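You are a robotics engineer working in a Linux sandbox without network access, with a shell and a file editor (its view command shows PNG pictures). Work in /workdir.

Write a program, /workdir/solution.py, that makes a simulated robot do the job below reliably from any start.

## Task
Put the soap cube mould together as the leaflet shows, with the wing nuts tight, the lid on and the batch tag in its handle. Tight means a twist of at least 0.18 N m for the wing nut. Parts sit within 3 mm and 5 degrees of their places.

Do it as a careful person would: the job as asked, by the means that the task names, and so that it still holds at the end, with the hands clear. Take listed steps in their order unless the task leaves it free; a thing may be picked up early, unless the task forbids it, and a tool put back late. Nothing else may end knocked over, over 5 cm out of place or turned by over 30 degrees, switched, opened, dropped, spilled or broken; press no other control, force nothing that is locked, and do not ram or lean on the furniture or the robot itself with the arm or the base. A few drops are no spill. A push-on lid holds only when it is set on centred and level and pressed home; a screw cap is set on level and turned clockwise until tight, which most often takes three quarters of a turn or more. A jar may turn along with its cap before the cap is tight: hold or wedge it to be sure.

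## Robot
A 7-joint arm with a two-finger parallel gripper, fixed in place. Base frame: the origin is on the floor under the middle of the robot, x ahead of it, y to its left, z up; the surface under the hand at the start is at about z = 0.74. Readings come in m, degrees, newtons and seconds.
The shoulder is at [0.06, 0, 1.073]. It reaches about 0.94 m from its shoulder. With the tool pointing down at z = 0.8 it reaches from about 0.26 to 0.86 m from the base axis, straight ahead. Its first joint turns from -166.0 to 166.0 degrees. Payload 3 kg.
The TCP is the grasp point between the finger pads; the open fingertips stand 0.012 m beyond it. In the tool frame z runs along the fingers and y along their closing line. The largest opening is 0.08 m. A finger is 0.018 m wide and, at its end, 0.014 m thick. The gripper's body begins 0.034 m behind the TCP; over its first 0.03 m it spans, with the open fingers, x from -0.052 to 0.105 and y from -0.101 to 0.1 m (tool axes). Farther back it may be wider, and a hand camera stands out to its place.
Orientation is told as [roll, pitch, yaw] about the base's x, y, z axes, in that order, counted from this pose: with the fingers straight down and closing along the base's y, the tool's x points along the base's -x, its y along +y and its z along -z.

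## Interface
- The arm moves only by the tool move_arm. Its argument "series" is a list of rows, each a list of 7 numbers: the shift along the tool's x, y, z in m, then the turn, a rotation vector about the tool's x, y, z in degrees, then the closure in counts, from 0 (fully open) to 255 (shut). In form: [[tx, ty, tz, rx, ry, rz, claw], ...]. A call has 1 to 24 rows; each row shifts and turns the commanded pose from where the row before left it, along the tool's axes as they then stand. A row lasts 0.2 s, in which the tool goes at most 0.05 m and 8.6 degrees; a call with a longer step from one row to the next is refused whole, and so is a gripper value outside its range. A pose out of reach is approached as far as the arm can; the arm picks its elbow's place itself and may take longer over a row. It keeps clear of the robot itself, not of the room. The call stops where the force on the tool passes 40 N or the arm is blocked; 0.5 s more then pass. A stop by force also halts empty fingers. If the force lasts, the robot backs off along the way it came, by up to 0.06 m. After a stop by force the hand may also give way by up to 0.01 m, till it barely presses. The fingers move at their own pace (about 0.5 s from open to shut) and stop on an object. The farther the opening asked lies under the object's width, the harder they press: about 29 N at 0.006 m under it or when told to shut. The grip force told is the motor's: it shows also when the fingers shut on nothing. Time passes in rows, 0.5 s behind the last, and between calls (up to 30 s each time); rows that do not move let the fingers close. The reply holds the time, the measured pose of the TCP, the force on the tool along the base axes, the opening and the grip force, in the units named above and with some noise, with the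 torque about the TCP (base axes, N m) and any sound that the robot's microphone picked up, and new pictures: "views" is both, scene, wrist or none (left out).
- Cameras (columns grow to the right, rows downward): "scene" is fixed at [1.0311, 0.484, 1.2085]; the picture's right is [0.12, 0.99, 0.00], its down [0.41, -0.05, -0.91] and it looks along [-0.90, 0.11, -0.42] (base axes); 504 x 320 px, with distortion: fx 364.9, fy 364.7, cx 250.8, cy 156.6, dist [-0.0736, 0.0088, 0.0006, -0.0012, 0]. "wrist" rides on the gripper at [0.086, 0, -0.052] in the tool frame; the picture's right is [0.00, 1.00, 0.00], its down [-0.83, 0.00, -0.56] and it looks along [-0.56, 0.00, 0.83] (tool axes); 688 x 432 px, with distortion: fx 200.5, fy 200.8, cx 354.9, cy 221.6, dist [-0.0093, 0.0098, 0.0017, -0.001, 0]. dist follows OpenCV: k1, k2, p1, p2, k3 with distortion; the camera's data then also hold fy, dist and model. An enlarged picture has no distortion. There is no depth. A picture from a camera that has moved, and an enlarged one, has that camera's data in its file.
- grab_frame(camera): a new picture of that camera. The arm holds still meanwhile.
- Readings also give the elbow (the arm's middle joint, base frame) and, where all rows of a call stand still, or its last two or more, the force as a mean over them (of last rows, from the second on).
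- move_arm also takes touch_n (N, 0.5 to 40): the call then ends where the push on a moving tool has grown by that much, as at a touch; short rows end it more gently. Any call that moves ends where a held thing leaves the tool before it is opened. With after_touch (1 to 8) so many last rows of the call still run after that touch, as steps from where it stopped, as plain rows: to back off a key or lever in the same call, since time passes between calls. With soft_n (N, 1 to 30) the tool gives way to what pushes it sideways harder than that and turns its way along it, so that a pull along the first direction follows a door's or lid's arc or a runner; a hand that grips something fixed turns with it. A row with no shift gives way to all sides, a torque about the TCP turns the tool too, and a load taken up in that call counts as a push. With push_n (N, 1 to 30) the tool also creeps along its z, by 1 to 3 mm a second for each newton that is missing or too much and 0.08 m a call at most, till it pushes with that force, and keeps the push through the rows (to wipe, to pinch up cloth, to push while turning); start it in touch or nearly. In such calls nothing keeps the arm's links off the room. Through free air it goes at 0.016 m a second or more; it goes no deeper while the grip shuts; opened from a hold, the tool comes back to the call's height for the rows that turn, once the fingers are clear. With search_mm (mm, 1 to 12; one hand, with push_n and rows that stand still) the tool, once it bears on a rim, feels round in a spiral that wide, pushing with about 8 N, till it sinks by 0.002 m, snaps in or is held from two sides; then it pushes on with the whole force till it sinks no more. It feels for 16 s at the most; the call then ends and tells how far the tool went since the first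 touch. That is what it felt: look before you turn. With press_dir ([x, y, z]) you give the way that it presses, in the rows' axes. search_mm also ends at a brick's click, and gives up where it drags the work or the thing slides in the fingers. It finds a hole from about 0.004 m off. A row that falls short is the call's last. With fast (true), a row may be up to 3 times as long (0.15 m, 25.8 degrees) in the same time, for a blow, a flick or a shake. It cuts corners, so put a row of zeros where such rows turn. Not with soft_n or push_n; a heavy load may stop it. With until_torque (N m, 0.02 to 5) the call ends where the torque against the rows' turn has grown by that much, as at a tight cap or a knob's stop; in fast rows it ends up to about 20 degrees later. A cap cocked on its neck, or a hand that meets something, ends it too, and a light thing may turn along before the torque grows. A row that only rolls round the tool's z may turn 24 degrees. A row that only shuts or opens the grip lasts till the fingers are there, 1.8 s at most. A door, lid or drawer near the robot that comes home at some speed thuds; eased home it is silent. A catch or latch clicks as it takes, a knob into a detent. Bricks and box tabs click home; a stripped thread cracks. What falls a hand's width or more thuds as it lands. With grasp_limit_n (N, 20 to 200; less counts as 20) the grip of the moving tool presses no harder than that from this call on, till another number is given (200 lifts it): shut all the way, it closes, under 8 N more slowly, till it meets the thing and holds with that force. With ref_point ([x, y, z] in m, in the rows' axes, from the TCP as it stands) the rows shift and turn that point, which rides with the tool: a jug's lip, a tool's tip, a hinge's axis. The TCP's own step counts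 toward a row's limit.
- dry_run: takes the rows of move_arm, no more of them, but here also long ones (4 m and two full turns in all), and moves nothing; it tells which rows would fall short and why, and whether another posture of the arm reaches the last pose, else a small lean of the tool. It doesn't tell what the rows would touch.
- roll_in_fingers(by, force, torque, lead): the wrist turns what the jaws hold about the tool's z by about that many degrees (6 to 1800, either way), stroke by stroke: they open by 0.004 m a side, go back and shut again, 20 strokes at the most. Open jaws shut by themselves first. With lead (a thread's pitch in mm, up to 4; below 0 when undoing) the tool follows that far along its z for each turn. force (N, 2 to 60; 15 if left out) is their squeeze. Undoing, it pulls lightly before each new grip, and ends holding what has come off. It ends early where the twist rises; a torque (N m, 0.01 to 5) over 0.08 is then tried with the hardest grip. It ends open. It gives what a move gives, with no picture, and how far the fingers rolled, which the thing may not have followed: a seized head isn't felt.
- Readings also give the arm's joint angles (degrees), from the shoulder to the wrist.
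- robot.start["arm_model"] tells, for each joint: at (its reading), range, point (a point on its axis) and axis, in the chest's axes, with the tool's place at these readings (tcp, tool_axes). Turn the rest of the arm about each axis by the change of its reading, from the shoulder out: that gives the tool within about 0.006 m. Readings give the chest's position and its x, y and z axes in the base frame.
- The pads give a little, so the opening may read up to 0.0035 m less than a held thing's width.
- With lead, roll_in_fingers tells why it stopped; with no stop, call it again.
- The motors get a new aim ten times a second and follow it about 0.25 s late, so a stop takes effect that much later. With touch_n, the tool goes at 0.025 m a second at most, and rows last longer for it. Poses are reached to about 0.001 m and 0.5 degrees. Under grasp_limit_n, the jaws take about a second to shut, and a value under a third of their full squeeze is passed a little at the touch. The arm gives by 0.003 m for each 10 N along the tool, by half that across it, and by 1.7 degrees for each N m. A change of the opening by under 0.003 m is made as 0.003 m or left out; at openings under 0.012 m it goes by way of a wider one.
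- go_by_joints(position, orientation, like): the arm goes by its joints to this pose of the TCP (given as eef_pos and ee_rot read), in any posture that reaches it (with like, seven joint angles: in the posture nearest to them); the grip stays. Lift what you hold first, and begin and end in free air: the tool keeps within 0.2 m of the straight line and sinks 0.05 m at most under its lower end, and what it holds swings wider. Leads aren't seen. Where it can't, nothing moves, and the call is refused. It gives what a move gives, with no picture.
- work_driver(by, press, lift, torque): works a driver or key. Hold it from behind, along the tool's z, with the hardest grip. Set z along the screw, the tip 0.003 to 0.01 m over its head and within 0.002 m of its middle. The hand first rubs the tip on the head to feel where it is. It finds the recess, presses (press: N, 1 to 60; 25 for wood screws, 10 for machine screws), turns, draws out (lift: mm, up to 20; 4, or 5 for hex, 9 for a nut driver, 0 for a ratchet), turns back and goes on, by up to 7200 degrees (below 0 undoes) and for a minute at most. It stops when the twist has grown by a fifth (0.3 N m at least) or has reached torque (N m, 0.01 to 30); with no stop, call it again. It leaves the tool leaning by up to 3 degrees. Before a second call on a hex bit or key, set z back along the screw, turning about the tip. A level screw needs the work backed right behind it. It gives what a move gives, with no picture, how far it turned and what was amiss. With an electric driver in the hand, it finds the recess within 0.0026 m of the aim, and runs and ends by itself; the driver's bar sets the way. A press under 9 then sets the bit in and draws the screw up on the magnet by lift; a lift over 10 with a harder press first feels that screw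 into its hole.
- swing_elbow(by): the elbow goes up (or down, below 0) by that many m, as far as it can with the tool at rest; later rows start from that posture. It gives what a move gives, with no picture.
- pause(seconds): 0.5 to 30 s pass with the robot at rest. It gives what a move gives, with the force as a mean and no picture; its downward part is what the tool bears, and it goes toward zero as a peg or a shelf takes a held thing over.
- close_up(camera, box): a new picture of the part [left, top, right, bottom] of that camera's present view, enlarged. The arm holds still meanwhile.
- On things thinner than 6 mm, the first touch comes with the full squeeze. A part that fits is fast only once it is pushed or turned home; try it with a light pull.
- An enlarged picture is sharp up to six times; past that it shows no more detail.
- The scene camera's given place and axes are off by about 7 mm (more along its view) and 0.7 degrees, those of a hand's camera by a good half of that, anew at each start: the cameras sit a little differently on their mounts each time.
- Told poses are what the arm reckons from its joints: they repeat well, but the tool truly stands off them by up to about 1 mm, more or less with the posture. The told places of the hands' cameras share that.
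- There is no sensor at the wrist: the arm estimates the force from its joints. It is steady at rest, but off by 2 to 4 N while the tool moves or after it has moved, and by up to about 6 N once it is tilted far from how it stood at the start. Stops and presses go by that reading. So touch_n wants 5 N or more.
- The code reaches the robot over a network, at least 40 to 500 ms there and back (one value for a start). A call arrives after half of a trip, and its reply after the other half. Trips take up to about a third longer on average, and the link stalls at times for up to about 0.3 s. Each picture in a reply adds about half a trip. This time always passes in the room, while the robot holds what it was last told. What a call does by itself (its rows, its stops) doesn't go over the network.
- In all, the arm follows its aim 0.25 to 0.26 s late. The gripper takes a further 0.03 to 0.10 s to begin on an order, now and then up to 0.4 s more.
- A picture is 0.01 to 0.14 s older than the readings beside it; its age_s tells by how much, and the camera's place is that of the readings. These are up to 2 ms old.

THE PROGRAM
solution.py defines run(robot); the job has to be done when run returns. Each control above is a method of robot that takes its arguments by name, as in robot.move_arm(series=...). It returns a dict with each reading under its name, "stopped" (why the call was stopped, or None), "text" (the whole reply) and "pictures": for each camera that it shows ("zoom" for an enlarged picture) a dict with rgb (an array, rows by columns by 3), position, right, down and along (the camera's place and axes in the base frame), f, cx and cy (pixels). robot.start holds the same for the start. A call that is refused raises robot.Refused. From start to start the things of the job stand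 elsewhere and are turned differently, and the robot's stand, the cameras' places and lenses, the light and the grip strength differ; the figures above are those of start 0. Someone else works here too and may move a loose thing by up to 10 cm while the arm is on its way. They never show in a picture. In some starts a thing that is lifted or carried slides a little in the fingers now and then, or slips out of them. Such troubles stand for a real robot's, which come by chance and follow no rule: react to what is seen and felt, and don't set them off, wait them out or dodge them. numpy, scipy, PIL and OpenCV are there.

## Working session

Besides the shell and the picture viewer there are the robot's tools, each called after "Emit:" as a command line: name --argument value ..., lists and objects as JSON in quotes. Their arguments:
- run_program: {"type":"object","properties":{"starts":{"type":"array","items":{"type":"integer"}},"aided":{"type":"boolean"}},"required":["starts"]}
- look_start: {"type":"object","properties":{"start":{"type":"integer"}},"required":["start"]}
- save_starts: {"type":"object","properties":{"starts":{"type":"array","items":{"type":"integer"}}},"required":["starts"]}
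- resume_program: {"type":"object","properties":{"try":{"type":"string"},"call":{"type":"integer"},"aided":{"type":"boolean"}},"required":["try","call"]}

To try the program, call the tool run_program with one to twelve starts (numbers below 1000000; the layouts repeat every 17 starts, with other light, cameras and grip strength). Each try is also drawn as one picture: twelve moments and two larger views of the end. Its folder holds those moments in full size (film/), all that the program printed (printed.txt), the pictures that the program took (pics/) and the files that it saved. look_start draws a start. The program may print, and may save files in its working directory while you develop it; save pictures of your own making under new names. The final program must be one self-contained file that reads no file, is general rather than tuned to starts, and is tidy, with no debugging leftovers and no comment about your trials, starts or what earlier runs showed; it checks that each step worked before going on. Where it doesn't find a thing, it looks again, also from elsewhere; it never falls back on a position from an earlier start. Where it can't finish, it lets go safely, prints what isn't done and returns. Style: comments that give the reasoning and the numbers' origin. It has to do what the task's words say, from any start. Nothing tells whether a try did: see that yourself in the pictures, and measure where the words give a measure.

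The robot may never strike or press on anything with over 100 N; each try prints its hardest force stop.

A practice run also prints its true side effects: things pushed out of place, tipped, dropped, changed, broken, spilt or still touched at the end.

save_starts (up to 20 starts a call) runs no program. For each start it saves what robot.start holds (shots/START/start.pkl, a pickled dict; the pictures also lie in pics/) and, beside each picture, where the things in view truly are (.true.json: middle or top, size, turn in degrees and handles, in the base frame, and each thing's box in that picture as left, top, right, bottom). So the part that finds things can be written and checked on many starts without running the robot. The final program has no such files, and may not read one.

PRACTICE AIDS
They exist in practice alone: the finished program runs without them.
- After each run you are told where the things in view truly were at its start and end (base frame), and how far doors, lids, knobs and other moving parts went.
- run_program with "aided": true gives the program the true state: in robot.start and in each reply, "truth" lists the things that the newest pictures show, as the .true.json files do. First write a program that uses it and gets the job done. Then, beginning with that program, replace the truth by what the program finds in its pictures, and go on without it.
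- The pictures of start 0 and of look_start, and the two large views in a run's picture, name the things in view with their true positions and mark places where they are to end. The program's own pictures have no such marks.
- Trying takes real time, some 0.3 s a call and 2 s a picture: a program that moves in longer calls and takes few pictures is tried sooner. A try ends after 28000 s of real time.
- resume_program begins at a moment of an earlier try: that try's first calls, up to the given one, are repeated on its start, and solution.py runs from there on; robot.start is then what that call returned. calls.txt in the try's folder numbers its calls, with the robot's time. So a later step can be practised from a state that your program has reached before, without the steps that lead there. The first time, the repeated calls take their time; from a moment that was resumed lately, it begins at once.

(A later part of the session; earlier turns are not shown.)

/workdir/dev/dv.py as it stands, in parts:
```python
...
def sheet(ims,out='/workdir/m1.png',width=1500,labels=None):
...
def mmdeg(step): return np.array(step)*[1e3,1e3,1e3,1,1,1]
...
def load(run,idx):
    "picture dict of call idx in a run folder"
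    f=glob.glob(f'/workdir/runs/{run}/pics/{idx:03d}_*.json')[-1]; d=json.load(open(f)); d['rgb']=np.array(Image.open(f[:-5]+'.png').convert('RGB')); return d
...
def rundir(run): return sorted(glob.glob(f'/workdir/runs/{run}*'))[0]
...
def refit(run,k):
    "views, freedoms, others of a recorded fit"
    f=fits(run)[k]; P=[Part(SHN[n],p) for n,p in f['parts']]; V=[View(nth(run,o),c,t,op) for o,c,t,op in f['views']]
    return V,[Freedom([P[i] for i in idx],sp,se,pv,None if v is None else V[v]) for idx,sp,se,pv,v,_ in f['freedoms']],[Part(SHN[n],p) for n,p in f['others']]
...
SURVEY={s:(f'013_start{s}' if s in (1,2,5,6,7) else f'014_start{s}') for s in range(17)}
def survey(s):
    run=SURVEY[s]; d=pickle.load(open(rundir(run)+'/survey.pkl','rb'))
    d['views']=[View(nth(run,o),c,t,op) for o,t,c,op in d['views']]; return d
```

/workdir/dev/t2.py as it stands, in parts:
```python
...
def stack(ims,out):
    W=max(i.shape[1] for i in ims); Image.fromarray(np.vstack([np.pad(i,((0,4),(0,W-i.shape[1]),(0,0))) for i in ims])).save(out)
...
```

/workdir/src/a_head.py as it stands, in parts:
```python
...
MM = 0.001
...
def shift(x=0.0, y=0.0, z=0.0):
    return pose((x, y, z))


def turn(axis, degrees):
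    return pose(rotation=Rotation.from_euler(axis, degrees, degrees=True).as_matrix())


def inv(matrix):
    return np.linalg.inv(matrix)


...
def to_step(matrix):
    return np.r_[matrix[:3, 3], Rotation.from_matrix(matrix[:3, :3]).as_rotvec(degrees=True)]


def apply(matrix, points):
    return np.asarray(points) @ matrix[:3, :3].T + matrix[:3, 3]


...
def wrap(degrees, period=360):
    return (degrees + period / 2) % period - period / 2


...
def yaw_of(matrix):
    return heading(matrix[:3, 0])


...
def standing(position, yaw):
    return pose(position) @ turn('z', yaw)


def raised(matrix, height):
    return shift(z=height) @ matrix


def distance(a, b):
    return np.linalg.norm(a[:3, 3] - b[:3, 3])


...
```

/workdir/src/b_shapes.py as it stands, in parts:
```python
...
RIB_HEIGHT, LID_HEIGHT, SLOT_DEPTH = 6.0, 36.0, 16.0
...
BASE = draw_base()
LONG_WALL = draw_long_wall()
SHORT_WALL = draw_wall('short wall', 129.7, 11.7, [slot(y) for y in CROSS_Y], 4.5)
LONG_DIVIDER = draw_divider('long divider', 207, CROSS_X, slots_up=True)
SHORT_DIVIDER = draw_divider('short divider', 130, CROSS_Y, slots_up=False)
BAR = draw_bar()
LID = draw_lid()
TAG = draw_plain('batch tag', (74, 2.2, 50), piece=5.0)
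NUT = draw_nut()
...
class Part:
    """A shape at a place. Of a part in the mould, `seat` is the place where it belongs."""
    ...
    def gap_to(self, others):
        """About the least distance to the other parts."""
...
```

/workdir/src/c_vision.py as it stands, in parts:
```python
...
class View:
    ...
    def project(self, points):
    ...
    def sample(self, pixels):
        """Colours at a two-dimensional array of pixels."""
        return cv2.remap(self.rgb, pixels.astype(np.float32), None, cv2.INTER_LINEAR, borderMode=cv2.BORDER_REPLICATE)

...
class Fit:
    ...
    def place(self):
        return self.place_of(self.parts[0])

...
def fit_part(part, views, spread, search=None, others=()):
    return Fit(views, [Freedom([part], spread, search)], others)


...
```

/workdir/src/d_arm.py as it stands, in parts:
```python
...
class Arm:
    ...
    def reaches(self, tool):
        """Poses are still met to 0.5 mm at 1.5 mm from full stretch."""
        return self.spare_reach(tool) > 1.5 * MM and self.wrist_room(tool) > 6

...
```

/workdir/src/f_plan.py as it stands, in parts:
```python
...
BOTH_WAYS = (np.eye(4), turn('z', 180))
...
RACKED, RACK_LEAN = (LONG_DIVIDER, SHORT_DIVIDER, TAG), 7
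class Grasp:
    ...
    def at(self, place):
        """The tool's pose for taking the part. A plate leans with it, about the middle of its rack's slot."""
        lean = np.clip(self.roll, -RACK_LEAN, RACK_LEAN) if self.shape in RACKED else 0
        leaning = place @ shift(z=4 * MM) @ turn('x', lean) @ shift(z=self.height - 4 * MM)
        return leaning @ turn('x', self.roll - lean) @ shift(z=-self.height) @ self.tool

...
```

View /workdir/m1.png

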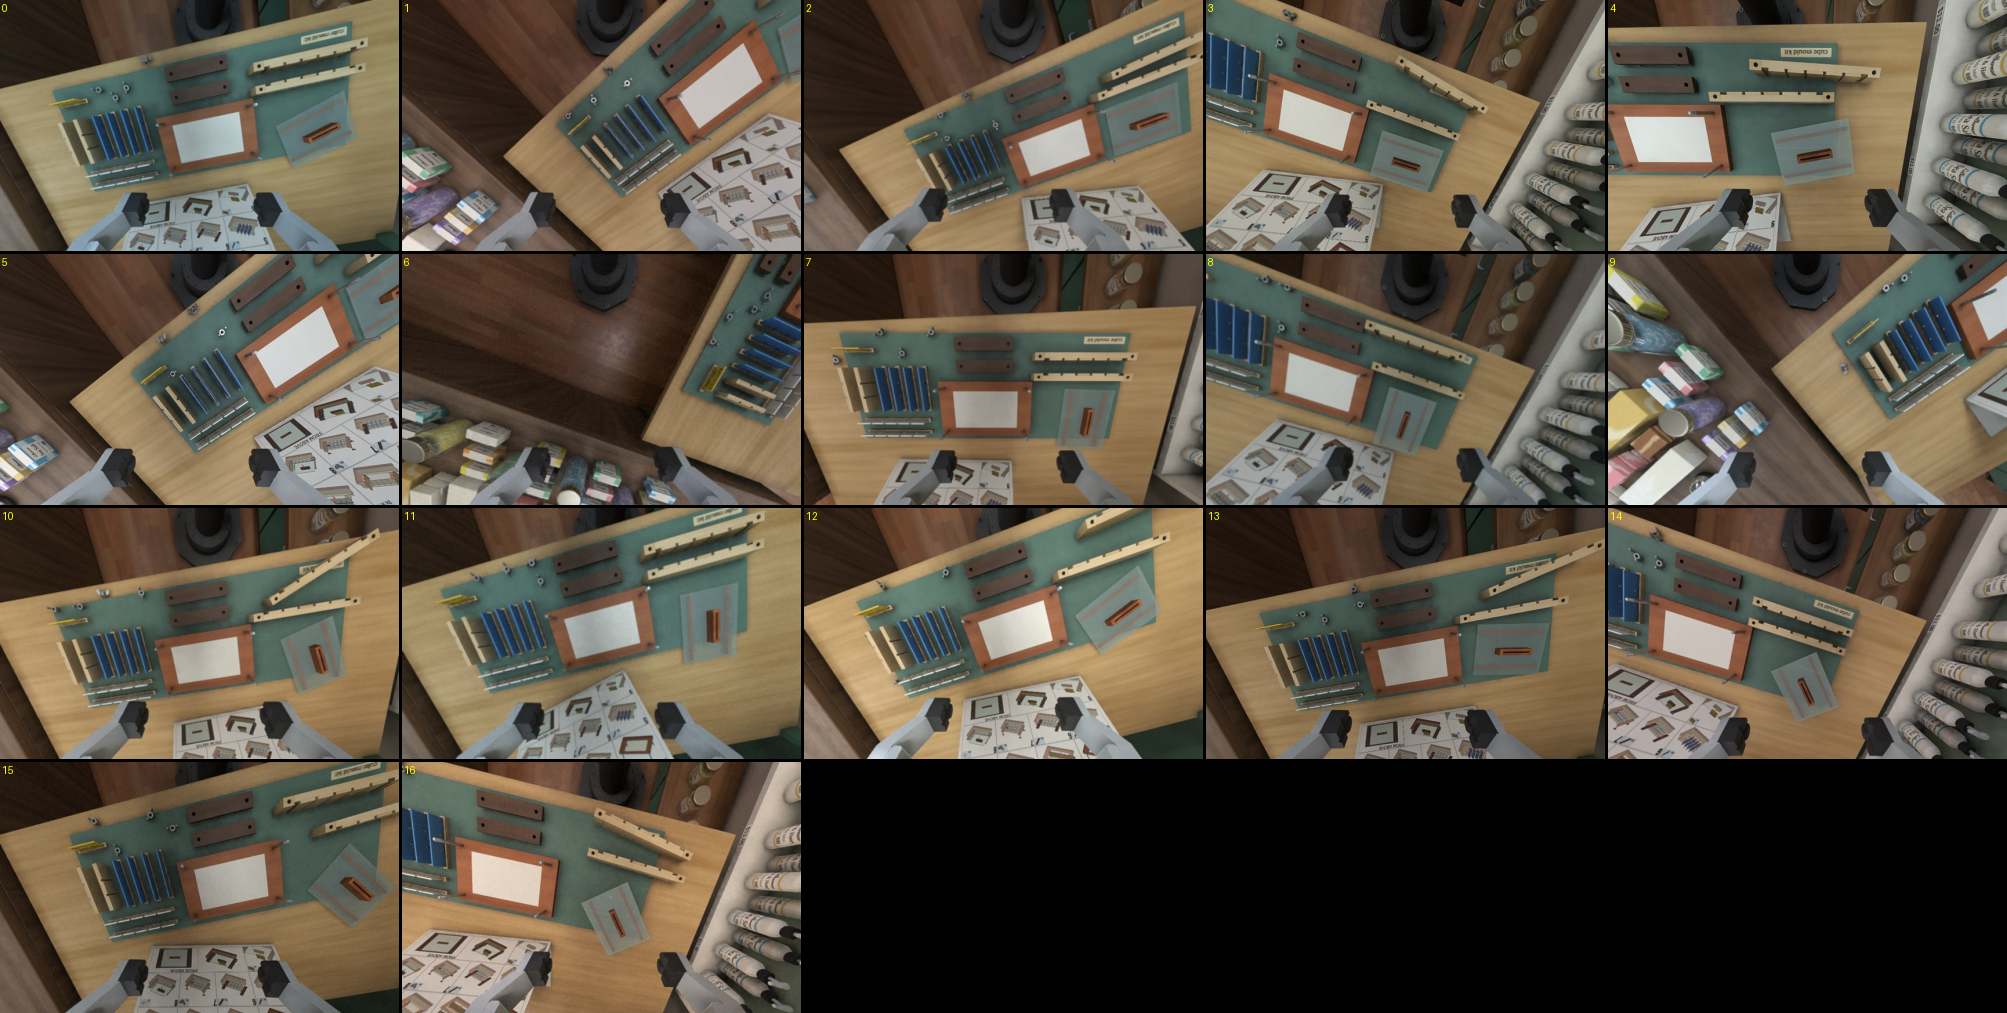

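```bash
cd /workdir/dev && cat >> dv.py <<'E'
SH={'long mould wall':LONG_WALL,'short mould wall':SHORT_WALL,'long divider':LONG_DIVIDER,'short divider':SHORT_DIVIDER,'clamp bar':BAR,'mould lid':LID,'batch tag':TAG,'wing nut':NUT}
def true_parts(s):
    th={}
    for t in survey_truth(s): th[(t['name'],tuple(t['centre']))]=t
    for c in ('scene','wrist'):
        for t in json.load(open(f'/workdir/shots/{s}/pics/000_{c}.true.json'))['things']: th[(t['name'],tuple(t['centre']))]=t
    out=[]
    for t in th.values():
        if t['name'] in SH:
            sh=SH[t['name']]; p=Part(sh,standing(np.array(t['centre'])-(0,0,sh.size[2]/2),t['yaw']-(90 if sh is BAR else 0))); p.t=t
            if not any(q.shape is sh and distance(q.place,p.place)<.003 for q in out): out.append(p)
    return out
def survey_truth(s): return pickle.load(open(rundir(SURVEY[s])+'/survey.pkl','rb'))['truth']
E
cat > t13.py <<'E'
from dv import *
import collections
C=collections.defaultdict(list)
for s in range(17):
    d=survey(s); V=d['views'][-8:-3] if s!=4 else d['views'][-7:-3]; P=true_parts(s)
    def col(pts):
        v=min(V,key=lambda v:np.linalg.norm(v.eye-pts.mean(0))); return np.median(v.sample(v.project(pts)[None])[0],0)
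    line=lambda sh,y,z:np.c_[np.linspace(-.35,.35,21)*sh.size[0],np.full(21,y),np.full(21,z)]
    w=col(apply(d['base'],line(BASE,0,0)*.8)); C['white'].append(np.r_[np.log(w[0]/w[1]),np.log(w[2]/w[1]),np.log(w[1]/200)])
    def add(n,c): c=c/w; C[n].append(np.r_[np.log(c[0]/c[1]),np.log(c[2]/c[1]),np.log(c[1])])
    add('base',col(apply(d['base'],line(BASE,-.075,0))))
    add('mat',col(apply(d['base'],line(BASE,-.103,-.02)*(.3,1,1)+(.13,0,0))))
    add('table',col(apply(d['base'],line(BASE,-.245,-.02))))
    for p in P:
        if p.shape is NUT: continue
        if p.t.get('tilt',0)>0.5: print(s,p.shape.name,p.t)
        y={LONG_WALL:.003,SHORT_WALL:.002,LID:.006}.get(p.shape,0)
        pts=line(p.shape,y,p.shape.size[2])*((.5,1,1) if p.shape is LID else 1)
        add(p.shape.name,col(apply(p.place,pts)))
    print(s,len(P),collections.Counter(p.shape.name for p in P)['wing nut'],[ (p.shape.name,round(p.place[2,3]*1e3)) for p in P if abs(p.place[2,3]-.749)>.0011 and p.shape is not BAR])
for k,v in C.items(): v=np.array(v); print(f'{k:15}',len(v),v.mean(0),v.std(0),v.min(0),v.max(0))
E
python3 t13.py
```

```text
0 15 1 []
1 15 1 []
2 15 1 []
3 15 1 []
4 15 1 []
5 15 1 [('wing nut', 738)]
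6 15 1 []
7 15 1 []
8 15 1 []
9 15 1 []
10 15 1 [('wing nut', 738)]
11 15 1 []
12 15 1 []
13 15 1 [('wing nut', 742)]
14 15 1 []
15 15 1 []
16 15 1 [('wing nut', 738)]
white           17 [ 0.   -0.04 -0.24] [0.04 0.02 0.08] [-0.1  -0.08 -0.37] [ 0.08  0.   -0.09]
base            17 [ 0.42 -0.29 -0.73] [0.01 0.02 0.04] [ 0.39 -0.32 -0.78] [ 0.44 -0.24 -0.62]
mat             17 [-0.24 -0.04 -0.78] [0.01 0.01 0.1 ] [-0.27 -0.07 -0.94] [-0.22 -0.02 -0.61]
table           17 [ 0.18 -0.28 -0.35] [0.01 0.01 0.06] [ 0.16 -0.31 -0.41] [ 0.2  -0.25 -0.11]
long wall       34 [ 0.1  -0.19 -0.06] [0.01 0.02 0.07] [ 0.08 -0.22 -0.24] [ 0.12 -0.16  0.06]
short wall      34 [ 0.11 -0.2  -0.09] [0.01 0.02 0.08] [ 0.09 -0.23 -0.23] [ 0.12 -0.17  0.11]
long divider    34 [-0.02  0.01  0.02] [0.02 0.02 0.13] [-0.06 -0.02 -0.3 ] [0.03 0.09 0.22]
clamp bar       34 [ 0.19 -0.08 -1.01] [0.01 0.01 0.05] [ 0.17 -0.11 -1.09] [ 0.2  -0.06 -0.83]
short divider   68 [-0.36  0.34 -0.5 ] [0.04 0.03 0.14] [-0.54  0.26 -1.1 ] [-0.23  0.46 -0.32]
lid             17 [ 0.44 -0.27 -0.93] [0.04 0.04 0.12] [ 0.33 -0.33 -1.2 ] [ 0.51 -0.19 -0.7 ]
batch tag       17 [ 0.1  -0.61 -0.04] [0.02 0.1  0.11] [ 0.06 -0.94 -0.27] [ 0.14 -0.49  0.22]
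```

```bash
cd /workdir && cat > src/e_find.py <<'E'


# ------------------------------------------------------------------------------ finding the things

# The colours of faces that point up, against the white of the base's liner, as the logarithms of
# red / green, blue / green and green. Light and shade change the first two by about 0.04 only.
TONES = {BASE: (0.42, -0.29, -0.73), LONG_WALL: (0.1, -0.19, -0.06), SHORT_WALL: (0.1, -0.19, -0.06),
         LONG_DIVIDER: (0, 0, 0), SHORT_DIVIDER: (-0.36, 0.34, -0.5), BAR: (0.19, -0.08, -1.0),
         LID: (0.44, -0.27, -0.9), TAG: (0.1, -0.6, -0.04)}
# The height of each part's top face, and a line along it that has the part's colour: (half length, y), all in mm.
TOP_FACES = {BASE: (0, 100, 75), LONG_WALL: (50, 110, 0), SHORT_WALL: (50, 60, 0), LONG_DIVIDER: (44, 100, 0),
             SHORT_DIVIDER: (44, 60, 0), BAR: (10, 55, 0), LID: (LID_HEIGHT, 42, 6), TAG: (50, 34, 0)}


class LevelMap:
    """Views laid onto one level plane. What lies in that plane falls on the same spot in all of them."""
    PITCH = 2 * MM

    def __init__(self, views, frame, half_size):
        self.frame = frame
        x, y = np.meshgrid(*(np.arange(-half, half, self.PITCH) for half in half_size))
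        self.points = apply(frame, np.stack([x, y, 0 * x], axis=-1))
        self.colours, weights, edges = [], [], []
        for view in views:
            pixels = view.project(self.points)
            colours = view.sample(pixels)
            # The sixth power leaves each spot to the two or three views that are nearest to it.
            weights.append(view.inside(pixels) / np.sum((self.points - view.eye) ** 2, axis=-1) ** 3)
            # An edge is kept as its doubled direction, which is the same for dark to light and light to dark.
            down, across = np.gradient(colours, axis=(0, 1))
            doubled = np.sum((across + 1j * down) ** 2, axis=-1) / (np.linalg.norm(colours, axis=-1) + 40) ** 2
            edges.append(doubled / (np.abs(doubled) + 0.04 ** 2))
            self.colours.append(colours)
        self.weights = np.array(weights) / (np.sum(weights, axis=0) + 1e-9)
        self.edges = np.sum(self.weights * edges, axis=0)

    def likeness(self, tone, white, tolerance=0.1):
        """How like this colour each spot is, 0 to 1."""
        red, green, blue = np.moveaxis(np.log((np.array(self.colours) + 2) / white), -1, 0)
        misfit = ((red - green - tone[0]) ** 2 + (blue - green - tone[1]) ** 2) / tolerance ** 2 + ((green - tone[2]) / 0.5) ** 2
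        return np.sum(self.weights * np.exp(-0.5 * misfit), axis=0).astype(np.float32)

    def _mean_over(self, chart, points, values):
        """For each spot: the mean of the chart at these points around it, each times its value."""
        cells = np.rint(points[:, 1::-1] / self.PITCH).astype(int)
        half = np.abs(cells).max(axis=0)
        kernel = np.zeros(2 * half + 1, np.float32)
        np.add.at(kernel, tuple((cells + half).T), values / len(cells))
        return cv2.filter2D(chart, -1, kernel, borderType=cv2.BORDER_CONSTANT)

    def guesses(self, shape, white, tolerance=0.1):
        """Places for a part whose top face lies in this plane, the likeliest first."""
        level, half_length, y = np.array(TOP_FACES[shape]) * MM
        on_top = (np.abs(shape.points[:, 2] - level) < MM) & (shape.reaches[:, 2] == 0)
        outline, along = shape.points[on_top], shape.reaches[on_top]
        # An edge's colour step lies across it, hence the minus.
        facing = -np.cos(2 * np.arctan2(along[:, 1], along[:, 0]))
        inside = np.array(list(itertools.product(np.linspace(-half_length, half_length, 15), (-y, y), [0])))
        likeness = self.likeness(TONES[shape], white, tolerance)
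        # The ends of the face move by two pitches from one yaw to the next.
        yaws = np.arange(0, 180, np.degrees(2 * self.PITCH / np.abs(outline[:, 0]).max()))
        best, best_yaw = np.zeros(likeness.shape), np.zeros(likeness.shape)
        for yaw in yaws:
            edges = np.real(self.edges * np.exp(-2j * np.radians(yaw))).astype(np.float32)
            score = (self._mean_over(edges, apply(turn('z', yaw), outline), facing)
                     * self._mean_over(likeness, apply(turn('z', yaw), inside), 1.0))
            best_yaw[score > best] = yaw
            best = np.maximum(best, score)
        while best.max() > 0.04:
            spot = np.unravel_index(np.argmax(best), best.shape)
            place = standing(self.points[spot] - (0, 0, level), yaw_of(self.frame) + best_yaw[spot])
            yield place, best.max()
            best[np.all(np.abs(apply(inv(place), self.points)[..., :2]) < (half_length / 2, 0.012), axis=-1)] = 0


def nearest_views(views, place, count):
    showing = [view for view in views if view.inside(view.project(place[:3, 3]))]
    return sorted(showing, key=lambda view: np.linalg.norm(view.eye - place[:3, 3]))[:count]
E
cd dev && cat > t14.py <<'E'
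from dv import *
for s in map(int,sys.argv[1:]):
    d=survey(s); V=d['views'][1:-3] if s!=4 else d['views'][:-3]; P=true_parts(s); B=d['base']
    v=min(V,key=lambda v:np.linalg.norm(v.eye-B[:3,3])); white=np.median(v.sample(v.project(apply(B,np.c_[np.linspace(-.08,.08,21),np.zeros((21,2))]))[None])[0],0)
    t0=time.time(); maps={}
    for sh in (LONG_WALL,SHORT_WALL,LONG_DIVIDER,SHORT_DIVIDER,BAR,LID,TAG):
        z=(TOP_FACES[sh][0]-20+(8 if sh is BAR else 0))*MM
        if z not in maps: maps[z]=LevelMap(V,B@shift(0,-.08,z),(.62,.3))
        out=[]
        T=[p for p in P if p.shape is sh]
        for pl,sc in itertools.islice(maps[z].guesses(sh,white),len(T)+2):
            p=min(T,key=lambda p:distance(p.place,pl)); e=mmdeg(to_step(inv(p.place)@pl)); e[5]=wrap(yaw_of(pl)-yaw_of(p.place),180)
            out.append(f'{sc:.2f}'+(f'({e[0]:.0f},{e[1]:.0f},{e[5]:.0f})' if distance(p.place,pl)<.02 else 'X'))
        print(s,f'{sh.name:14}',*out)
    print(round(time.time()-t0,1))
E
python3 t14.py 0 6 10
```

```text
0 long wall      0.83(1,1,-0) 0.80(-1,0,-1) 0.36X 0.36X
0 short wall     0.70(0,-1,-2) 0.61(2,-0,-2) 0.52X 0.52X
0 long divider   0.86(2,-1,-0) 0.82(2,-1,-0) 0.33X 0.32X
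0 short divider  0.60(0,-2,-2) 0.56(-2,-2,2) 0.55(2,-1,-2) 0.48(0,-1,-2) 0.40X 0.36X
0 clamp bar      0.65(0,-2,-0) 0.58(1,-2,-0) 0.37X 0.36X
0 lid            0.67(0,-2,2) 0.30X 0.26X
0 batch tag      0.85(1,-1,-0) 0.49(-17,-1,-0) 0.39(19,-1,-0)
10.4
6 long wall      0.74(-1,1,0) 0.52(-1,-1,-1) 0.33X 0.33X
6 short wall     0.72(1,0,2) 0.60(-1,-1,-2) 0.46X 0.44X
6 long divider   0.79(-1,-0,0) 0.54(1,-0,0) 0.27X 0.27X
6 short divider  0.55(1,-1,2) 0.52(3,1,2) 0.48(3,0,-2) 0.42(3,0,-2) 0.36X 0.35X
6 clamp bar      0.60(-0,-1,0) 0.54(-0,-1,0) 0.34X 0.33X
6 lid            0.72(-1,0,-2) 0.32X 0.32X
6 batch tag      0.65(-2,-0,0) 0.40X 0.30(16,-0,0)
11.0
10 long wall      0.79(-1,-0,0) 0.76(-0,1,-1) 0.37X 0.32X
10 short wall     0.68(-1,1,-2) 0.63(-0,0,2) 0.54X 0.52X
10 long divider   0.89(1,-1,0) 0.62(1,-1,0) 0.56X 0.50X
10 short divider  0.59(0,1,-2) 0.53(-2,1,2) 0.52(0,-0,-2) 0.48(2,-0,2) 0.38X 0.34X
10 clamp bar      0.64(2,1,0) 0.59(-1,-1,0) 0.36X 0.34X
10 lid            0.66(-1,-1,-2) 0.30X 0.28X
10 batch tag      0.70(-0,-1,0) 0.41(-18,-1,0) 0.33(18,-1,0)
10.4
```

```bash
cd /workdir && python3 - <<'E'
p='src/e_find.py'; s=open(p).read()
s=s.replace("""        # The ends of the face move by two pitches from one yaw to the next.
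        yaws = np.arange(0, 180, np.degrees(2 * self.PITCH / np.abs(outline[:, 0]).max()))
""","""        # The ends of the face move by 3 mm from one yaw to the next.
        yaws = np.linspace(0, 180, 2 * int(np.pi / 2 * np.abs(outline[:, 0]).max() / (3 * MM)), endpoint=False)
""")
s=s.replace("            yield place, best.max()\n","            yield place\n")
s+='''

def fit_standing(part, views, others, search=0.004):
    """Fits a part that stands on the table. A wall's grooves tell which way round it is, and a part
    that stands half off the mat, or in a rack, leans."""
    lean = 3 if part.shape in RACKED else 1
    ways = BOTH_WAYS if part.shape in (LONG_WALL, SHORT_WALL) else BOTH_WAYS[:1]
    fits = (fit_part(Part(part.shape, part.place @ way), views, (0.003, 0.003, 0.001, lean, 0.5, 1.5),
                     (search, search, 0, 0, 0, 2), others) for way in ways)
    return max(fits, key=lambda fit: fit.support)


def find_parts(shape, count, views, floor, half_size, white, known):
    """Up to so many parts of a shape that stand on this floor (a pose) and in no known part."""
    chart = LevelMap(views, raised(floor, TOP_FACES[shape][0] * MM), half_size)
    fits = [fit_standing(Part(shape, place), nearest_views(views, place, 2), known)
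            for place in itertools.islice(chart.guesses(shape, white), count + 3)]
    dbg('  find', shape.name, [round(fit.support, 2) for fit in fits])
    found = []
    for fit in sorted(fits, key=lambda fit: -fit.support):
        part = Part(shape, fit.place)
        if fit.support > 0.45 and len(found) < count and part.gap_to(known + found) > -MM:
            found.append(part)
    return found
'''
open(p,'w').write(s)
E
cd dev && cat > t14.py <<'E'
from dv import *
for s in map(int,sys.argv[1:]):
    d=survey(s); V=d['views'][1:-3] if s!=4 else d['views'][:-3]; P=true_parts(s); B=d['base']
    v=min(V,key=lambda v:np.linalg.norm(v.eye-B[:3,3])); white=np.median(v.sample(v.project(apply(B,np.c_[np.linspace(-.08,.08,21),np.zeros((21,2))]))[None])[0],0)
    t0=time.time(); known=[Part(BASE,B)]; out=[]
    dbg=lambda *a: out.append(' '.join(f'{x*100:.0f}' for x in a[2]))
    for sh in (LONG_WALL,LID,BAR,TAG,SHORT_DIVIDER,SHORT_WALL,LONG_DIVIDER):
        T=[p for p in P if p.shape is sh]
        F=find_parts(sh,len(T),V,B@shift(0,-.08,-.012 if sh is BAR else -.02),(.62,.3),white,known); known+=F
        for p in T:
            q=min(F,key=lambda q:distance(p.place,q.place),default=None)
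            if q is None or distance(p.place,q.place)>.004 or abs(wrap(yaw_of(q.place)-yaw_of(p.place),360 if 'wall' in sh.name else 180))>2: out.append('BAD '+sh.name+('' if q is None else str(mmdeg(to_step(inv(p.place)@q.place)))))
    print(s,round(time.time()-t0),' | '.join(out),flush=True)
E
(OMP_NUM_THREADS=1 python3 t14.py 0 1 2 3 4 5 6 7 8 > /tmp/a.txt & OMP_NUM_THREADS=1 python3 t14.py 9 10 11 12 13 14 15 16 > /tmp/b.txt; wait); cat /tmp/a.txt /tmp/b.txt
```

```text
  find long wall [np.float64(0.84), np.float64(0.87), np.float64(0.6), np.float64(0.56), np.float64(0.54)]
  find lid [np.float64(0.8), np.float64(0.5), np.float64(0.52), np.float64(0.37)]
  find clamp bar [np.float64(0.93), np.float64(0.84), np.float64(0.57), np.float64(0.56), np.float64(0.47)]
  find batch tag [np.float64(0.85), np.float64(0.69), np.float64(0.61), np.float64(0.46)]
  find short divider [np.float64(0.83), np.float64(0.88), np.float64(0.78), np.float64(0.82), np.float64(0.59), np.float64(0.58), np.float64(0.67)]
  find short wall [np.float64(0.87), np.float64(0.84), np.float64(0.93), np.float64(0.97), np.float64(0.97)]
  find long divider [np.float64(0.82), np.float64(0.82), np.float64(0.66), np.float64(0.48), np.float64(0.2)]
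0 15 BAD long wall[   0.97   -4.01    1.04    0.11   -6.67 -179.82]
  find long wall [np.float64(0.82), np.float64(0.8), np.float64(0.45), np.float64(0.46), np.float64(0.47)]
  find lid [np.float64(0.81), np.float64(0.53), np.float64(0.54), np.float64(0.38)]
  find clamp bar [np.float64(0.93), np.float64(0.85), np.float64(0.59), np.float64(0.55), np.float64(0.49)]
  find batch tag [np.float64(0.84), np.float64(0.55), np.float64(0.59), np.float64(0.43)]
  find short divider [np.float64(0.82), np.float64(0.82), np.float64(0.81), np.float64(0.85), np.float64(0.56), np.float64(0.6), np.float64(0.57)]
  find short wall [np.float64(0.86), np.float64(0.88), np.float64(0.0), np.float64(0.0), np.float64(0.78)]
  find long divider [np.float64(0.82), np.float64(0.84), np.float64(0.2), np.float64(0.66), np.float64(0.21)]
1 16 
  find long wall [np.float64(0.9), np.float64(0.78), np.float64(0.62), np.float64(0.44), np.float64(0.43)]
  find lid [np.float64(0.81), np.float64(0.54), np.float64(0.5), np.float64(0.34)]
  find clamp bar [np.float64(0.86), np.float64(0.82), np.float64(0.56), np.float64(0.5), np.float64(0.45)]
  find batch tag [np.float64(0.85), np.float64(0.71), np.float64(0.66), np.float64(0.53)]
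  find short divider [np.float64(0.8), np.float64(0.78), np.float64(0.83), np.float64(0.74), np.float64(0.69), np.float64(0.6), np.float64(0.56)]
  find short wall [np.float64(0.86), np.float64(0.81), np.float64(0.0), np.float64(0.0), np.float64(0.0)]
  find long divider [np.float64(0.82), np.float64(0.74), np.float64(0.28), np.float64(0.25), np.float64(0.26)]
2 16 
  find long wall [np.float64(0.88), np.float64(0.89), np.float64(0.5), np.float64(0.56), np.float64(0.55)]
  find lid [np.float64(0.83), np.float64(0.53), np.float64(0.59), np.float64(0.43)]
  find clamp bar [np.float64(0.94), np.float64(0.89), np.float64(0.59), np.float64(0.57), np.float64(0.53)]
  find batch tag [np.float64(0.86), np.float64(0.67), np.float64(0.65), np.float64(0.46)]
  find short divider [np.float64(0.85), np.float64(0.87), np.float64(0.89), np.float64(0.87), np.float64(0.59), np.float64(0.63), np.float64(0.68)]
  find short wall [np.float64(0.9), np.float64(0.82), np.float64(0.0), np.float64(0.0), np.float64(0.0)]
  find long divider [np.float64(0.85), np.float64(0.86), np.float64(0.7), np.float64(0.6), np.float64(0.56)]
3 15 
  find long wall [np.float64(0.89), np.float64(0.87), np.float64(0.53), np.float64(0.56), np.float64(0.54)]
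  find lid [np.float64(0.81), np.float64(0.54), np.float64(0.52), np.float64(0.22)]
  find clamp bar [np.float64(0.94), np.float64(0.91), np.float64(0.58), np.float64(0.58), np.float64(0.53)]
  find batch tag [np.float64(0.86), np.float64(0.64), np.float64(0.63), np.float64(0.42)]
  find short divider [np.float64(0.86), np.float64(0.89), np.float64(0.89), np.float64(0.89), np.float64(0.63), np.float64(0.57), np.float64(0.65)]
  find short wall [np.float64(0.89), np.float64(0.92), np.float64(0.83), np.float64(0.62), np.float64(0.62)]
  find long divider [np.float64(0.89), np.float64(0.88), np.float64(0.67), np.float64(0.59), np.float64(0.47)]
4 15 
  find long wall [np.float64(0.9), np.float64(0.93), np.float64(0.55), np.float64(0.56), np.float64(0.62)]
  find lid [np.float64(0.85), np.float64(0.57), np.float64(0.57), np.float64(0.41)]
  find clamp bar [np.float64(0.93), np.float64(0.89), np.float64(0.57), np.float64(0.55), np.float64(0.51)]
  find batch tag [np.float64(0.86), np.float64(0.62), np.float64(0.61), np.float64(0.43)]
  find short divider [np.float64(0.85), np.float64(0.86), np.float64(0.81), np.float64(0.89), np.float64(0.59), np.float64(0.61), np.float64(0.55)]
  find short wall [np.float64(0.88), np.float64(0.91), np.float64(0.71), np.float64(0.7), np.float64(0.72)]
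  find long divider [np.float64(0.87), np.float64(0.88), np.float64(0.32), np.float64(0.26), np.float64(0.29)]
5 16 
  find long wall [np.float64(0.81), np.float64(0.84), np.float64(0.51), np.float64(0.58), np.float64(0.55)]
  find lid [np.float64(0.79), np.float64(0.55), np.float64(0.57), np.float64(0.42)]
  find clamp bar [np.float64(0.85), np.float64(0.82), np.float64(0.58), np.float64(0.64), np.float64(0.56)]
  find batch tag [np.float64(0.85), np.float64(0.71), np.float64(0.7), np.float64(0.54)]
  find short divider [np.float64(0.79), np.float64(0.84), np.float64(0.81), np.float64(0.79), np.float64(0.59), np.float64(0.67), np.float64(0.67)]
  find short wall [np.float64(0.84), np.float64(0.83), np.float64(0.53), np.float64(0.79), np.float64(0.34)]
  find long divider [np.float64(0.84), np.float64(0.76), np.float64(0.66), np.float64(0.6), np.float64(0.33)]
6 16 
  find long wall [np.float64(0.79), np.float64(0.83), np.float64(0.51), np.float64(0.5), np.float64(0.51)]
  find lid [np.float64(0.79), np.float64(0.54), np.float64(0.57), np.float64(0.32)]
  find clamp bar [np.float64(0.86), np.float64(0.83), np.float64(0.55), np.float64(0.49), np.float64(0.47)]
  find batch tag [np.float64(0.85), np.float64(0.67), np.float64(0.63), np.float64(0.51)]
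  find short divider [np.float64(0.8), np.float64(0.89), np.float64(0.81), np.float64(0.8), np.float64(0.55), np.float64(0.58), np.float64(0.66)]
  find short wall [np.float64(0.85), np.float64(0.82), np.float64(0.0), np.float64(0.98), np.float64(0.98)]
  find long divider [np.float64(0.84), np.float64(0.79), np.float64(0.47), np.float64(0.47), np.float64(0.42)]
7 15 
  find long wall [np.float64(0.83), np.float64(0.84), np.float64(0.57), np.float64(0.44), np.float64(0.5)]
  find lid [np.float64(0.78), np.float64(0.57), np.float64(0.53), np.float64(0.2)]
  find clamp bar [np.float64(0.86), np.float64(0.77), np.float64(0.66), np.float64(0.53), np.float64(0.52)]
  find batch tag [np.float64(0.76), np.float64(0.58), np.float64(0.56), np.float64(0.41)]
  find short divider [np.float64(0.76), np.float64(0.75), np.float64(0.79), np.float64(0.79), np.float64(0.52), np.float64(0.57), np.float64(0.54)]
  find short wall [np.float64(0.77), np.float64(0.76), np.float64(0.0), np.float64(0.0), np.float64(0.0)]
  find long divider [np.float64(0.77), np.float64(0.74), np.float64(0.27), np.float64(0.26), np.float64(0.31)]
8 15 
  find long wall [np.float64(0.85), np.float64(0.85), np.float64(0.5), np.float64(0.53), np.float64(0.52)]
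  find lid [np.float64(0.77), np.float64(0.5), np.float64(0.49), np.float64(0.17)]
  find clamp bar [np.float64(0.87), np.float64(0.81), np.float64(0.53), np.float64(0.53), np.float64(0.5)]
  find batch tag [np.float64(0.85), np.float64(0.6), np.float64(0.58), np.float64(0.39)]
  find short divider [np.float64(0.78), np.float64(0.83), np.float64(0.8), np.float64(0.83), np.float64(0.56), np.float64(0.59), np.float64(0.6)]
  find short wall [np.float64(0.84), np.float64(0.9), np.float64(0.5), np.float64(0.81), np.float64(0.75)]
  find long divider [np.float64(0.78), np.float64(0.79), np.float64(0.26), np.float64(0.19), np.float64(0.19)]
9 15 
  find long wall [np.float64(0.91), np.float64(0.85), np.float64(0.63), np.float64(0.49), np.float64(0.56)]
  find lid [np.float64(0.79), np.float64(0.56), np.float64(0.55), np.float64(0.24)]
  find clamp bar [np.float64(0.88), np.float64(0.83), np.float64(0.57), np.float64(0.54), np.float64(0.53)]
  find batch tag [np.float64(0.84), np.float64(0.7), np.float64(0.66), np.float64(0.54)]
  find short divider [np.float64(0.81), np.float64(0.81), np.float64(0.81), np.float64(0.84), np.float64(0.62), np.float64(0.6), np.float64(0.63)]
  find short wall [np.float64(0.84), np.float64(0.8), np.float64(0.53), np.float64(0.56), np.float64(0.55)]
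  find long divider [np.float64(0.83), np.float64(0.79), np.float64(0.34), np.float64(0.33), np.float64(0.28)]
10 17 
  find long wall [np.float64(0.91), np.float64(0.81), np.float64(0.6), np.float64(0.57), np.float64(0.52)]
  find lid [np.float64(0.77), np.float64(0.55), np.float64(0.53), np.float64(0.23)]
  find clamp bar [np.float64(0.87), np.float64(0.77), np.float64(0.57), np.float64(0.55), np.float64(0.5)]
  find batch tag [np.float64(0.78), np.float64(0.58), np.float64(0.54), np.float64(0.45)]
  find short divider [np.float64(0.78), np.float64(0.71), np.float64(0.83), np.float64(0.77), np.float64(0.52), np.float64(0.57), np.float64(0.56)]
  find short wall [np.float64(0.82), np.float64(0.76), np.float64(0.71), np.float64(0.67), np.float64(0.71)]
  find long divider [np.float64(0.77), np.float64(0.78), np.float64(0.32), np.float64(0.3), np.float64(0.3)]
11 16 
  find long wall [np.float64(0.8), np.float64(0.87), np.float64(0.61), np.float64(0.49), np.float64(0.47)]
  find lid [np.float64(0.81), np.float64(0.52), np.float64(0.52), np.float64(0.39)]
  find clamp bar [np.float64(0.93), np.float64(0.86), np.float64(0.57), np.float64(0.59), np.float64(0.5)]
  find batch tag [np.float64(0.84), np.float64(0.66), np.float64(0.65), np.float64(0.47)]
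  find short divider [np.float64(0.84), np.float64(0.89), np.float64(0.82), np.float64(0.86), np.float64(0.62), np.float64(0.55), np.float64(0.65)]
  find short wall [np.float64(0.88), np.float64(0.85), np.float64(0.58), np.float64(0.55), np.float64(0.7)]
  find long divider [np.float64(0.82), np.float64(0.85), np.float64(0.68), np.float64(0.52), np.float64(0.61)]
12 15 
  find long wall [np.float64(0.92), np.float64(0.9), np.float64(0.63), np.float64(0.56), np.float64(0.5)]
  find lid [np.float64(0.83), np.float64(0.54), np.float64(0.55), np.float64(0.39)]
  find clamp bar [np.float64(0.93), np.float64(0.86), np.float64(0.56), np.float64(0.59), np.float64(0.53)]
  find batch tag [np.float64(0.91), np.float64(0.75), np.float64(0.68), np.float64(0.55)]
  find short divider [np.float64(0.86), np.float64(0.85), np.float64(0.84), np.float64(0.88), np.float64(0.62), np.float64(0.61), np.float64(0.66)]
  find short wall [np.float64(0.88), np.float64(0.88), np.float64(0.0), np.float64(0.57), np.float64(0.63)]
  find long divider [np.float64(0.87), np.float64(0.82), np.float64(0.39), np.float64(0.44), np.float64(0.27)]
13 15 
  find long wall [np.float64(0.92), np.float64(0.83), np.float64(0.65), np.float64(0.56), np.float64(0.51)]
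  find lid [np.float64(0.81), np.float64(0.54), np.float64(0.57), np.float64(0.18)]
  find clamp bar [np.float64(0.92), np.float64(0.86), np.float64(0.53), np.float64(0.56), np.float64(0.52)]
  find batch tag [np.float64(0.85), np.float64(0.71), np.float64(0.68), np.float64(0.52)]
  find short divider [np.float64(0.84), np.float64(0.86), np.float64(0.8), np.float64(0.88), np.float64(0.59), np.float64(0.61), np.float64(0.66)]
  find short wall [np.float64(0.88), np.float64(0.85), np.float64(0.0), np.float64(0.0), np.float64(0.0)]
  find long divider [np.float64(0.88), np.float64(0.81), np.float64(0.62), np.float64(0.34), np.float64(0.48)]
14 16 BAD short divider[-4.67  0.97  0.66  2.15 -0.24  0.16]
  find long wall [np.float64(0.9), np.float64(0.91), np.float64(0.57), np.float64(0.62), np.float64(0.64)]
  find lid [np.float64(0.81), np.float64(0.58), np.float64(0.57), np.float64(0.22)]
  find clamp bar [np.float64(0.93), np.float64(0.88), np.float64(0.61), np.float64(0.62), np.float64(0.56)]
  find batch tag [np.float64(0.87), np.float64(0.7), np.float64(0.65), np.float64(0.5)]
  find short divider [np.float64(0.83), np.float64(0.87), np.float64(0.85), np.float64(0.87), np.float64(0.61), np.float64(0.69), np.float64(0.63)]
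  find short wall [np.float64(0.88), np.float64(0.92), np.float64(0.98), np.float64(0.99), np.float64(0.0)]
  find long divider [np.float64(0.86), np.float64(0.87), np.float64(0.68), np.float64(0.23), np.float64(0.51)]
15 15 
  find long wall [np.float64(0.85), np.float64(0.88), np.float64(0.48), np.float64(0.51), np.float64(0.53)]
  find lid [np.float64(0.82), np.float64(0.57), np.float64(0.56), np.float64(0.25)]
  find clamp bar [np.float64(0.93), np.float64(0.85), np.float64(0.61), np.float64(0.6), np.float64(0.54)]
  find batch tag [np.float64(0.85), np.float64(0.69), np.float64(0.68), np.float64(0.6)]
  find short divider [np.float64(0.89), np.float64(0.85), np.float64(0.83), np.float64(0.85), np.float64(0.6), np.float64(0.65), np.float64(0.65)]
  find short wall [np.float64(0.82), np.float64(0.86), np.float64(0.45), np.float64(0.0), np.float64(0.88)]
  find long divider [np.float64(0.85), np.float64(0.81), np.float64(0.26), np.float64(0.27), np.float64(0.62)]
16 15 
```

```bash
cd /workdir && python3 - <<'E'
p='src/e_find.py'; s=open(p).read()
a=s.index('def fit_standing')
s=s[:a]+'''def fit_standing(part, views, others):
    """Fits a part that stands on the table. A wall's grooves tell which way round it is; a plate leans in its rack."""
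    spread = (0.003, 0.003, 0.7 * MM, 3 if part.shape in RACKED else 0.2, 0.3, 1.5)
    ways = BOTH_WAYS if part.shape in (LONG_WALL, SHORT_WALL) else BOTH_WAYS[:1]
    fits = (fit_part(Part(part.shape, part.place @ way), views, spread, (0.006, 0.004, 0, 0, 0, 2), others) for way in ways)
    return max(fits, key=lambda fit: fit.support)


def find_parts(shape, views, floor, half_size, white, known):
    """The parts of a shape that stand on this floor (a pose) and in no known part, the clearest first."""
    chart, known = LevelMap(views, raised(floor, TOP_FACES[shape][0] * MM), half_size), list(known)
    for place in itertools.islice(chart.guesses(shape, white), 10):
        if Part(shape, place).gap_to(known) > -MM:
            fit = fit_standing(Part(shape, place), nearest_views(views, place, 2), known)
            dbg('  find', shape.name, fit.support)
            if fit.support > 0.6:
                known.append(Part(shape, fit.place))
                yield known[-1]
'''
open(p,'w').write(s)
p='dev/t14.py'; s=open(p).read()
s=s.replace("F=find_parts(sh,len(T),V,B@shift(0,-.08,-.012 if sh is BAR else -.02),(.62,.3),white,known)","F=list(itertools.islice(find_parts(sh,V,B@shift(0,-.08,-.012 if sh is BAR else -.02),(.62,.3),white,known),len(T)))")
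s=s.replace("    dbg=lambda *a: out.append(' '.join(f'{x*100:.0f}' for x in a[2]))\n","    import dv; dv.dbg=lambda *a: out.append(f'{a[2]*100:.0f}')\n").replace("' | '.join","' '.join")
open(p,'w').write(s)
E
cd dev; (OMP_NUM_THREADS=1 python3 t14.py 0 1 2 3 4 5 6 7 8 > /tmp/a.txt & OMP_NUM_THREADS=1 python3 t14.py 9 10 11 12 13 14 15 16 > /tmp/b.txt; wait); cat /tmp/a.txt /tmp/b.txt | cut -c1-200; grep -a " part  " ../runs/011_start0/printed.txt | cut -c1-100
```

```text
0 14 77 87 80 93 81 85 82 88 78 82 86 84 81 82
1 14 82 80 81 92 82 84 82 82 80 84 86 87 81 83
2 14 88 77 81 85 82 85 79 78 83 73 86 80 81 74
3 14 88 89 83 94 87 86 85 87 89 87 89 83 86 86
4 13 89 87 81 94 89 86 86 89 89 89 89 92 89 88
5 14 90 91 85 93 87 85 85 86 81 89 87 90 87 88
6 13 80 84 79 85 82 86 78 84 81 79 84 83 83 76
7 14 78 83 79 86 83 85 79 89 80 80 84 82 84 78
8 14 83 84 78 85 77 74 76 75 79 79 77 75 77 74
9 14 85 85 77 87 81 85 78 82 80 83 84 90 78 79
10 14 89 85 79 88 83 84 82 80 80 85 83 80 83 79
11 14 74 81 77 87 77 78 78 71 83 77 81 76 76 78
12 14 82 87 81 93 84 84 83 89 81 86 87 85 82 84
13 14 91 90 83 93 86 91 86 85 84 87 87 88 87 82
14 13 92 83 81 91 85 88 84 82 80 88 BAD short divider[-4.96  0.96  0.47  2.18 -0.1   0.14] 87 85 88 81
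15 13 90 90 81 93 86 87 83 87 85 87 87 92 86 87
16 14 85 88 82 93 85 83 89 85 83 84 81 86 85 80
[23|14]   part  [ 0.91 -0.25  0.14 -0.   -0.01 -0.07] 0.85 91
[38|15]   part  [ 0.42 -0.04  0.57  0.07  0.08 -0.02] 0.93 129
[59|19]   part  [-0.57  0.24  0.43  0.08  0.04 -0.06] 0.92 128
[80|23]   part  [ 0.7   0.26  0.73  0.02  0.02 -0.02] 0.94 71
[101|27]   part  [-0.64 -0.39  0.39 -0.04 -0.07 -0.02] 0.95 71
[122|31]   part  [ 0.28 -0.59  0.9  -0.35  0.07 -0.06] 0.95 129
[143|35]   part  [ 0.59 -0.58  0.66  0.3   0.05 -0.06] 0.82 138
[164|39]   part  [-0.6  -0.5   0.47 -0.28 -0.01 -0.05] 0.97 90
[185|43]   part  [-0.81 -0.47  0.32 -0.28 -0.   -0.01] 0.97 90
[206|47]   part  [-0.83 -0.41  0.48 -0.06  0.01  0.01] 0.95 96
[227|51]   part  [-0.58 -0.57  0.38 -0.11  0.   -0.02] 0.92 57
[248|55]   part  [-1.    0.41  0.5   0.01  0.13  0.42] 0.89 91
[269|59]   part  [-0.13  0.02  0.53  0.01  0.16  0.06] 0.88 91
```

```bash
cd /workdir/dev && cat > t15.py <<'E'
from dv import *
for k in (14,15,19,23,31,35,39,51,55,59):
    V,F,O=refit('011',k); p=F[0].parts[0]; out=[]
    for dx,dy,dz in ((0,0,0),(5,3,1),(10,0,0),(15,0,0),(25,0,0),(41,0,0),(60,0,0),(0,8,0),(0,12,0),(0,20,0),(0,0,5),(0,0,10)):
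        f=fit_standing(Part(p.shape,p.place@shift(dx*MM,dy*MM)@turn('z',dz)),V,O)
        ok=distance(f.place,p.place)<.003 and abs(wrap(yaw_of(f.place)-yaw_of(p.place)))<1.5
        out.append(f'{f.support*100:.0f}'+('' if ok else 'x'))
    w=fit_part(Part(p.shape,p.place@turn('z',180)),V,(0.003, 0.003, 0.7 * MM,.2, 0.3, 1.5),(0.006, 0.004, 0, 0, 0, 2),O).support
    print(f'{p.shape.name:14}',*out,'| flipped',round(w,2))
E
python3 t15.py
```

```text
clamp bar      85 85 51x 51x 52x 51x 48x 21x 19x 32x 85 14x | flipped 0.85
long wall      93 93 71x 68x 61x 78x 58x 34x 33x 27x 36x 21x | flipped 0.68
long wall      92 92 68x 59x 55x 72x 54x 34x 34x 27x 29x 17x | flipped 0.66
short wall     94 85x 76x 76x 71x 78x 73x 43x 37x 22x 39x 29x | flipped 0.85
long divider   95 95 85x 85x 82x 88x 86x 78x 58x 22x 54x 33x | flipped 0.95
long divider   83 77x 82x 82x 83x 81x 80x 53x 33x 28x 51x 41x | flipped 0.84
short divider  97 95x 95x 94x 92x 88x 85x 91x 69x 13x 53x 38x | flipped 0.97
short divider  92 86x 95 89 75x 77x 85x 87x 64x 21x 57x 38x | flipped 0.92
clamp bar      89 87 53x 52x 53x 51x 49x 19x 19x 13x 89 17x | flipped 0.89
clamp bar      88 88 53x 51x 54x 50x 47x 19x 19x 16x 88 17x | flipped 0.88
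```

```bash
cd /workdir/dev && cat > t16.py <<'E'
from dv import *
ims=[];lab=[]
for s in map(int,sys.argv[1:]):
    d=survey(s); V=d['views'][1:-3] if s!=4 else d['views'][:-3]; B=d['base']
    v=min(V,key=lambda v:np.linalg.norm(v.eye-B[:3,3])); white=np.median(v.sample(v.project(apply(B,np.c_[np.linspace(-.08,.08,21),np.zeros((21,2))]))[None])[0],0)
    m=LevelMap(V,B@shift(0,-.08,-.014),(.62,.26))
    rgb=np.sum(m.weights[...,None]*np.array(m.colours),0)
    g=m.likeness((0,0,-.5),white,.06); bg=np.maximum(m.likeness((-.24,-.04,-.8),white,.06),m.likeness((.18,-.28,-.4),white,.06))
    ims+= [rgb[::-1],np.stack([g,g*.5+bg*.5,g],-1)[::-1]*255]; lab+=[s,s]
sheet(ims,width=2500,labels=lab)
E
python3 t16.py 0 1 3 9 12 13 14 16
```

```text
(no output)
```

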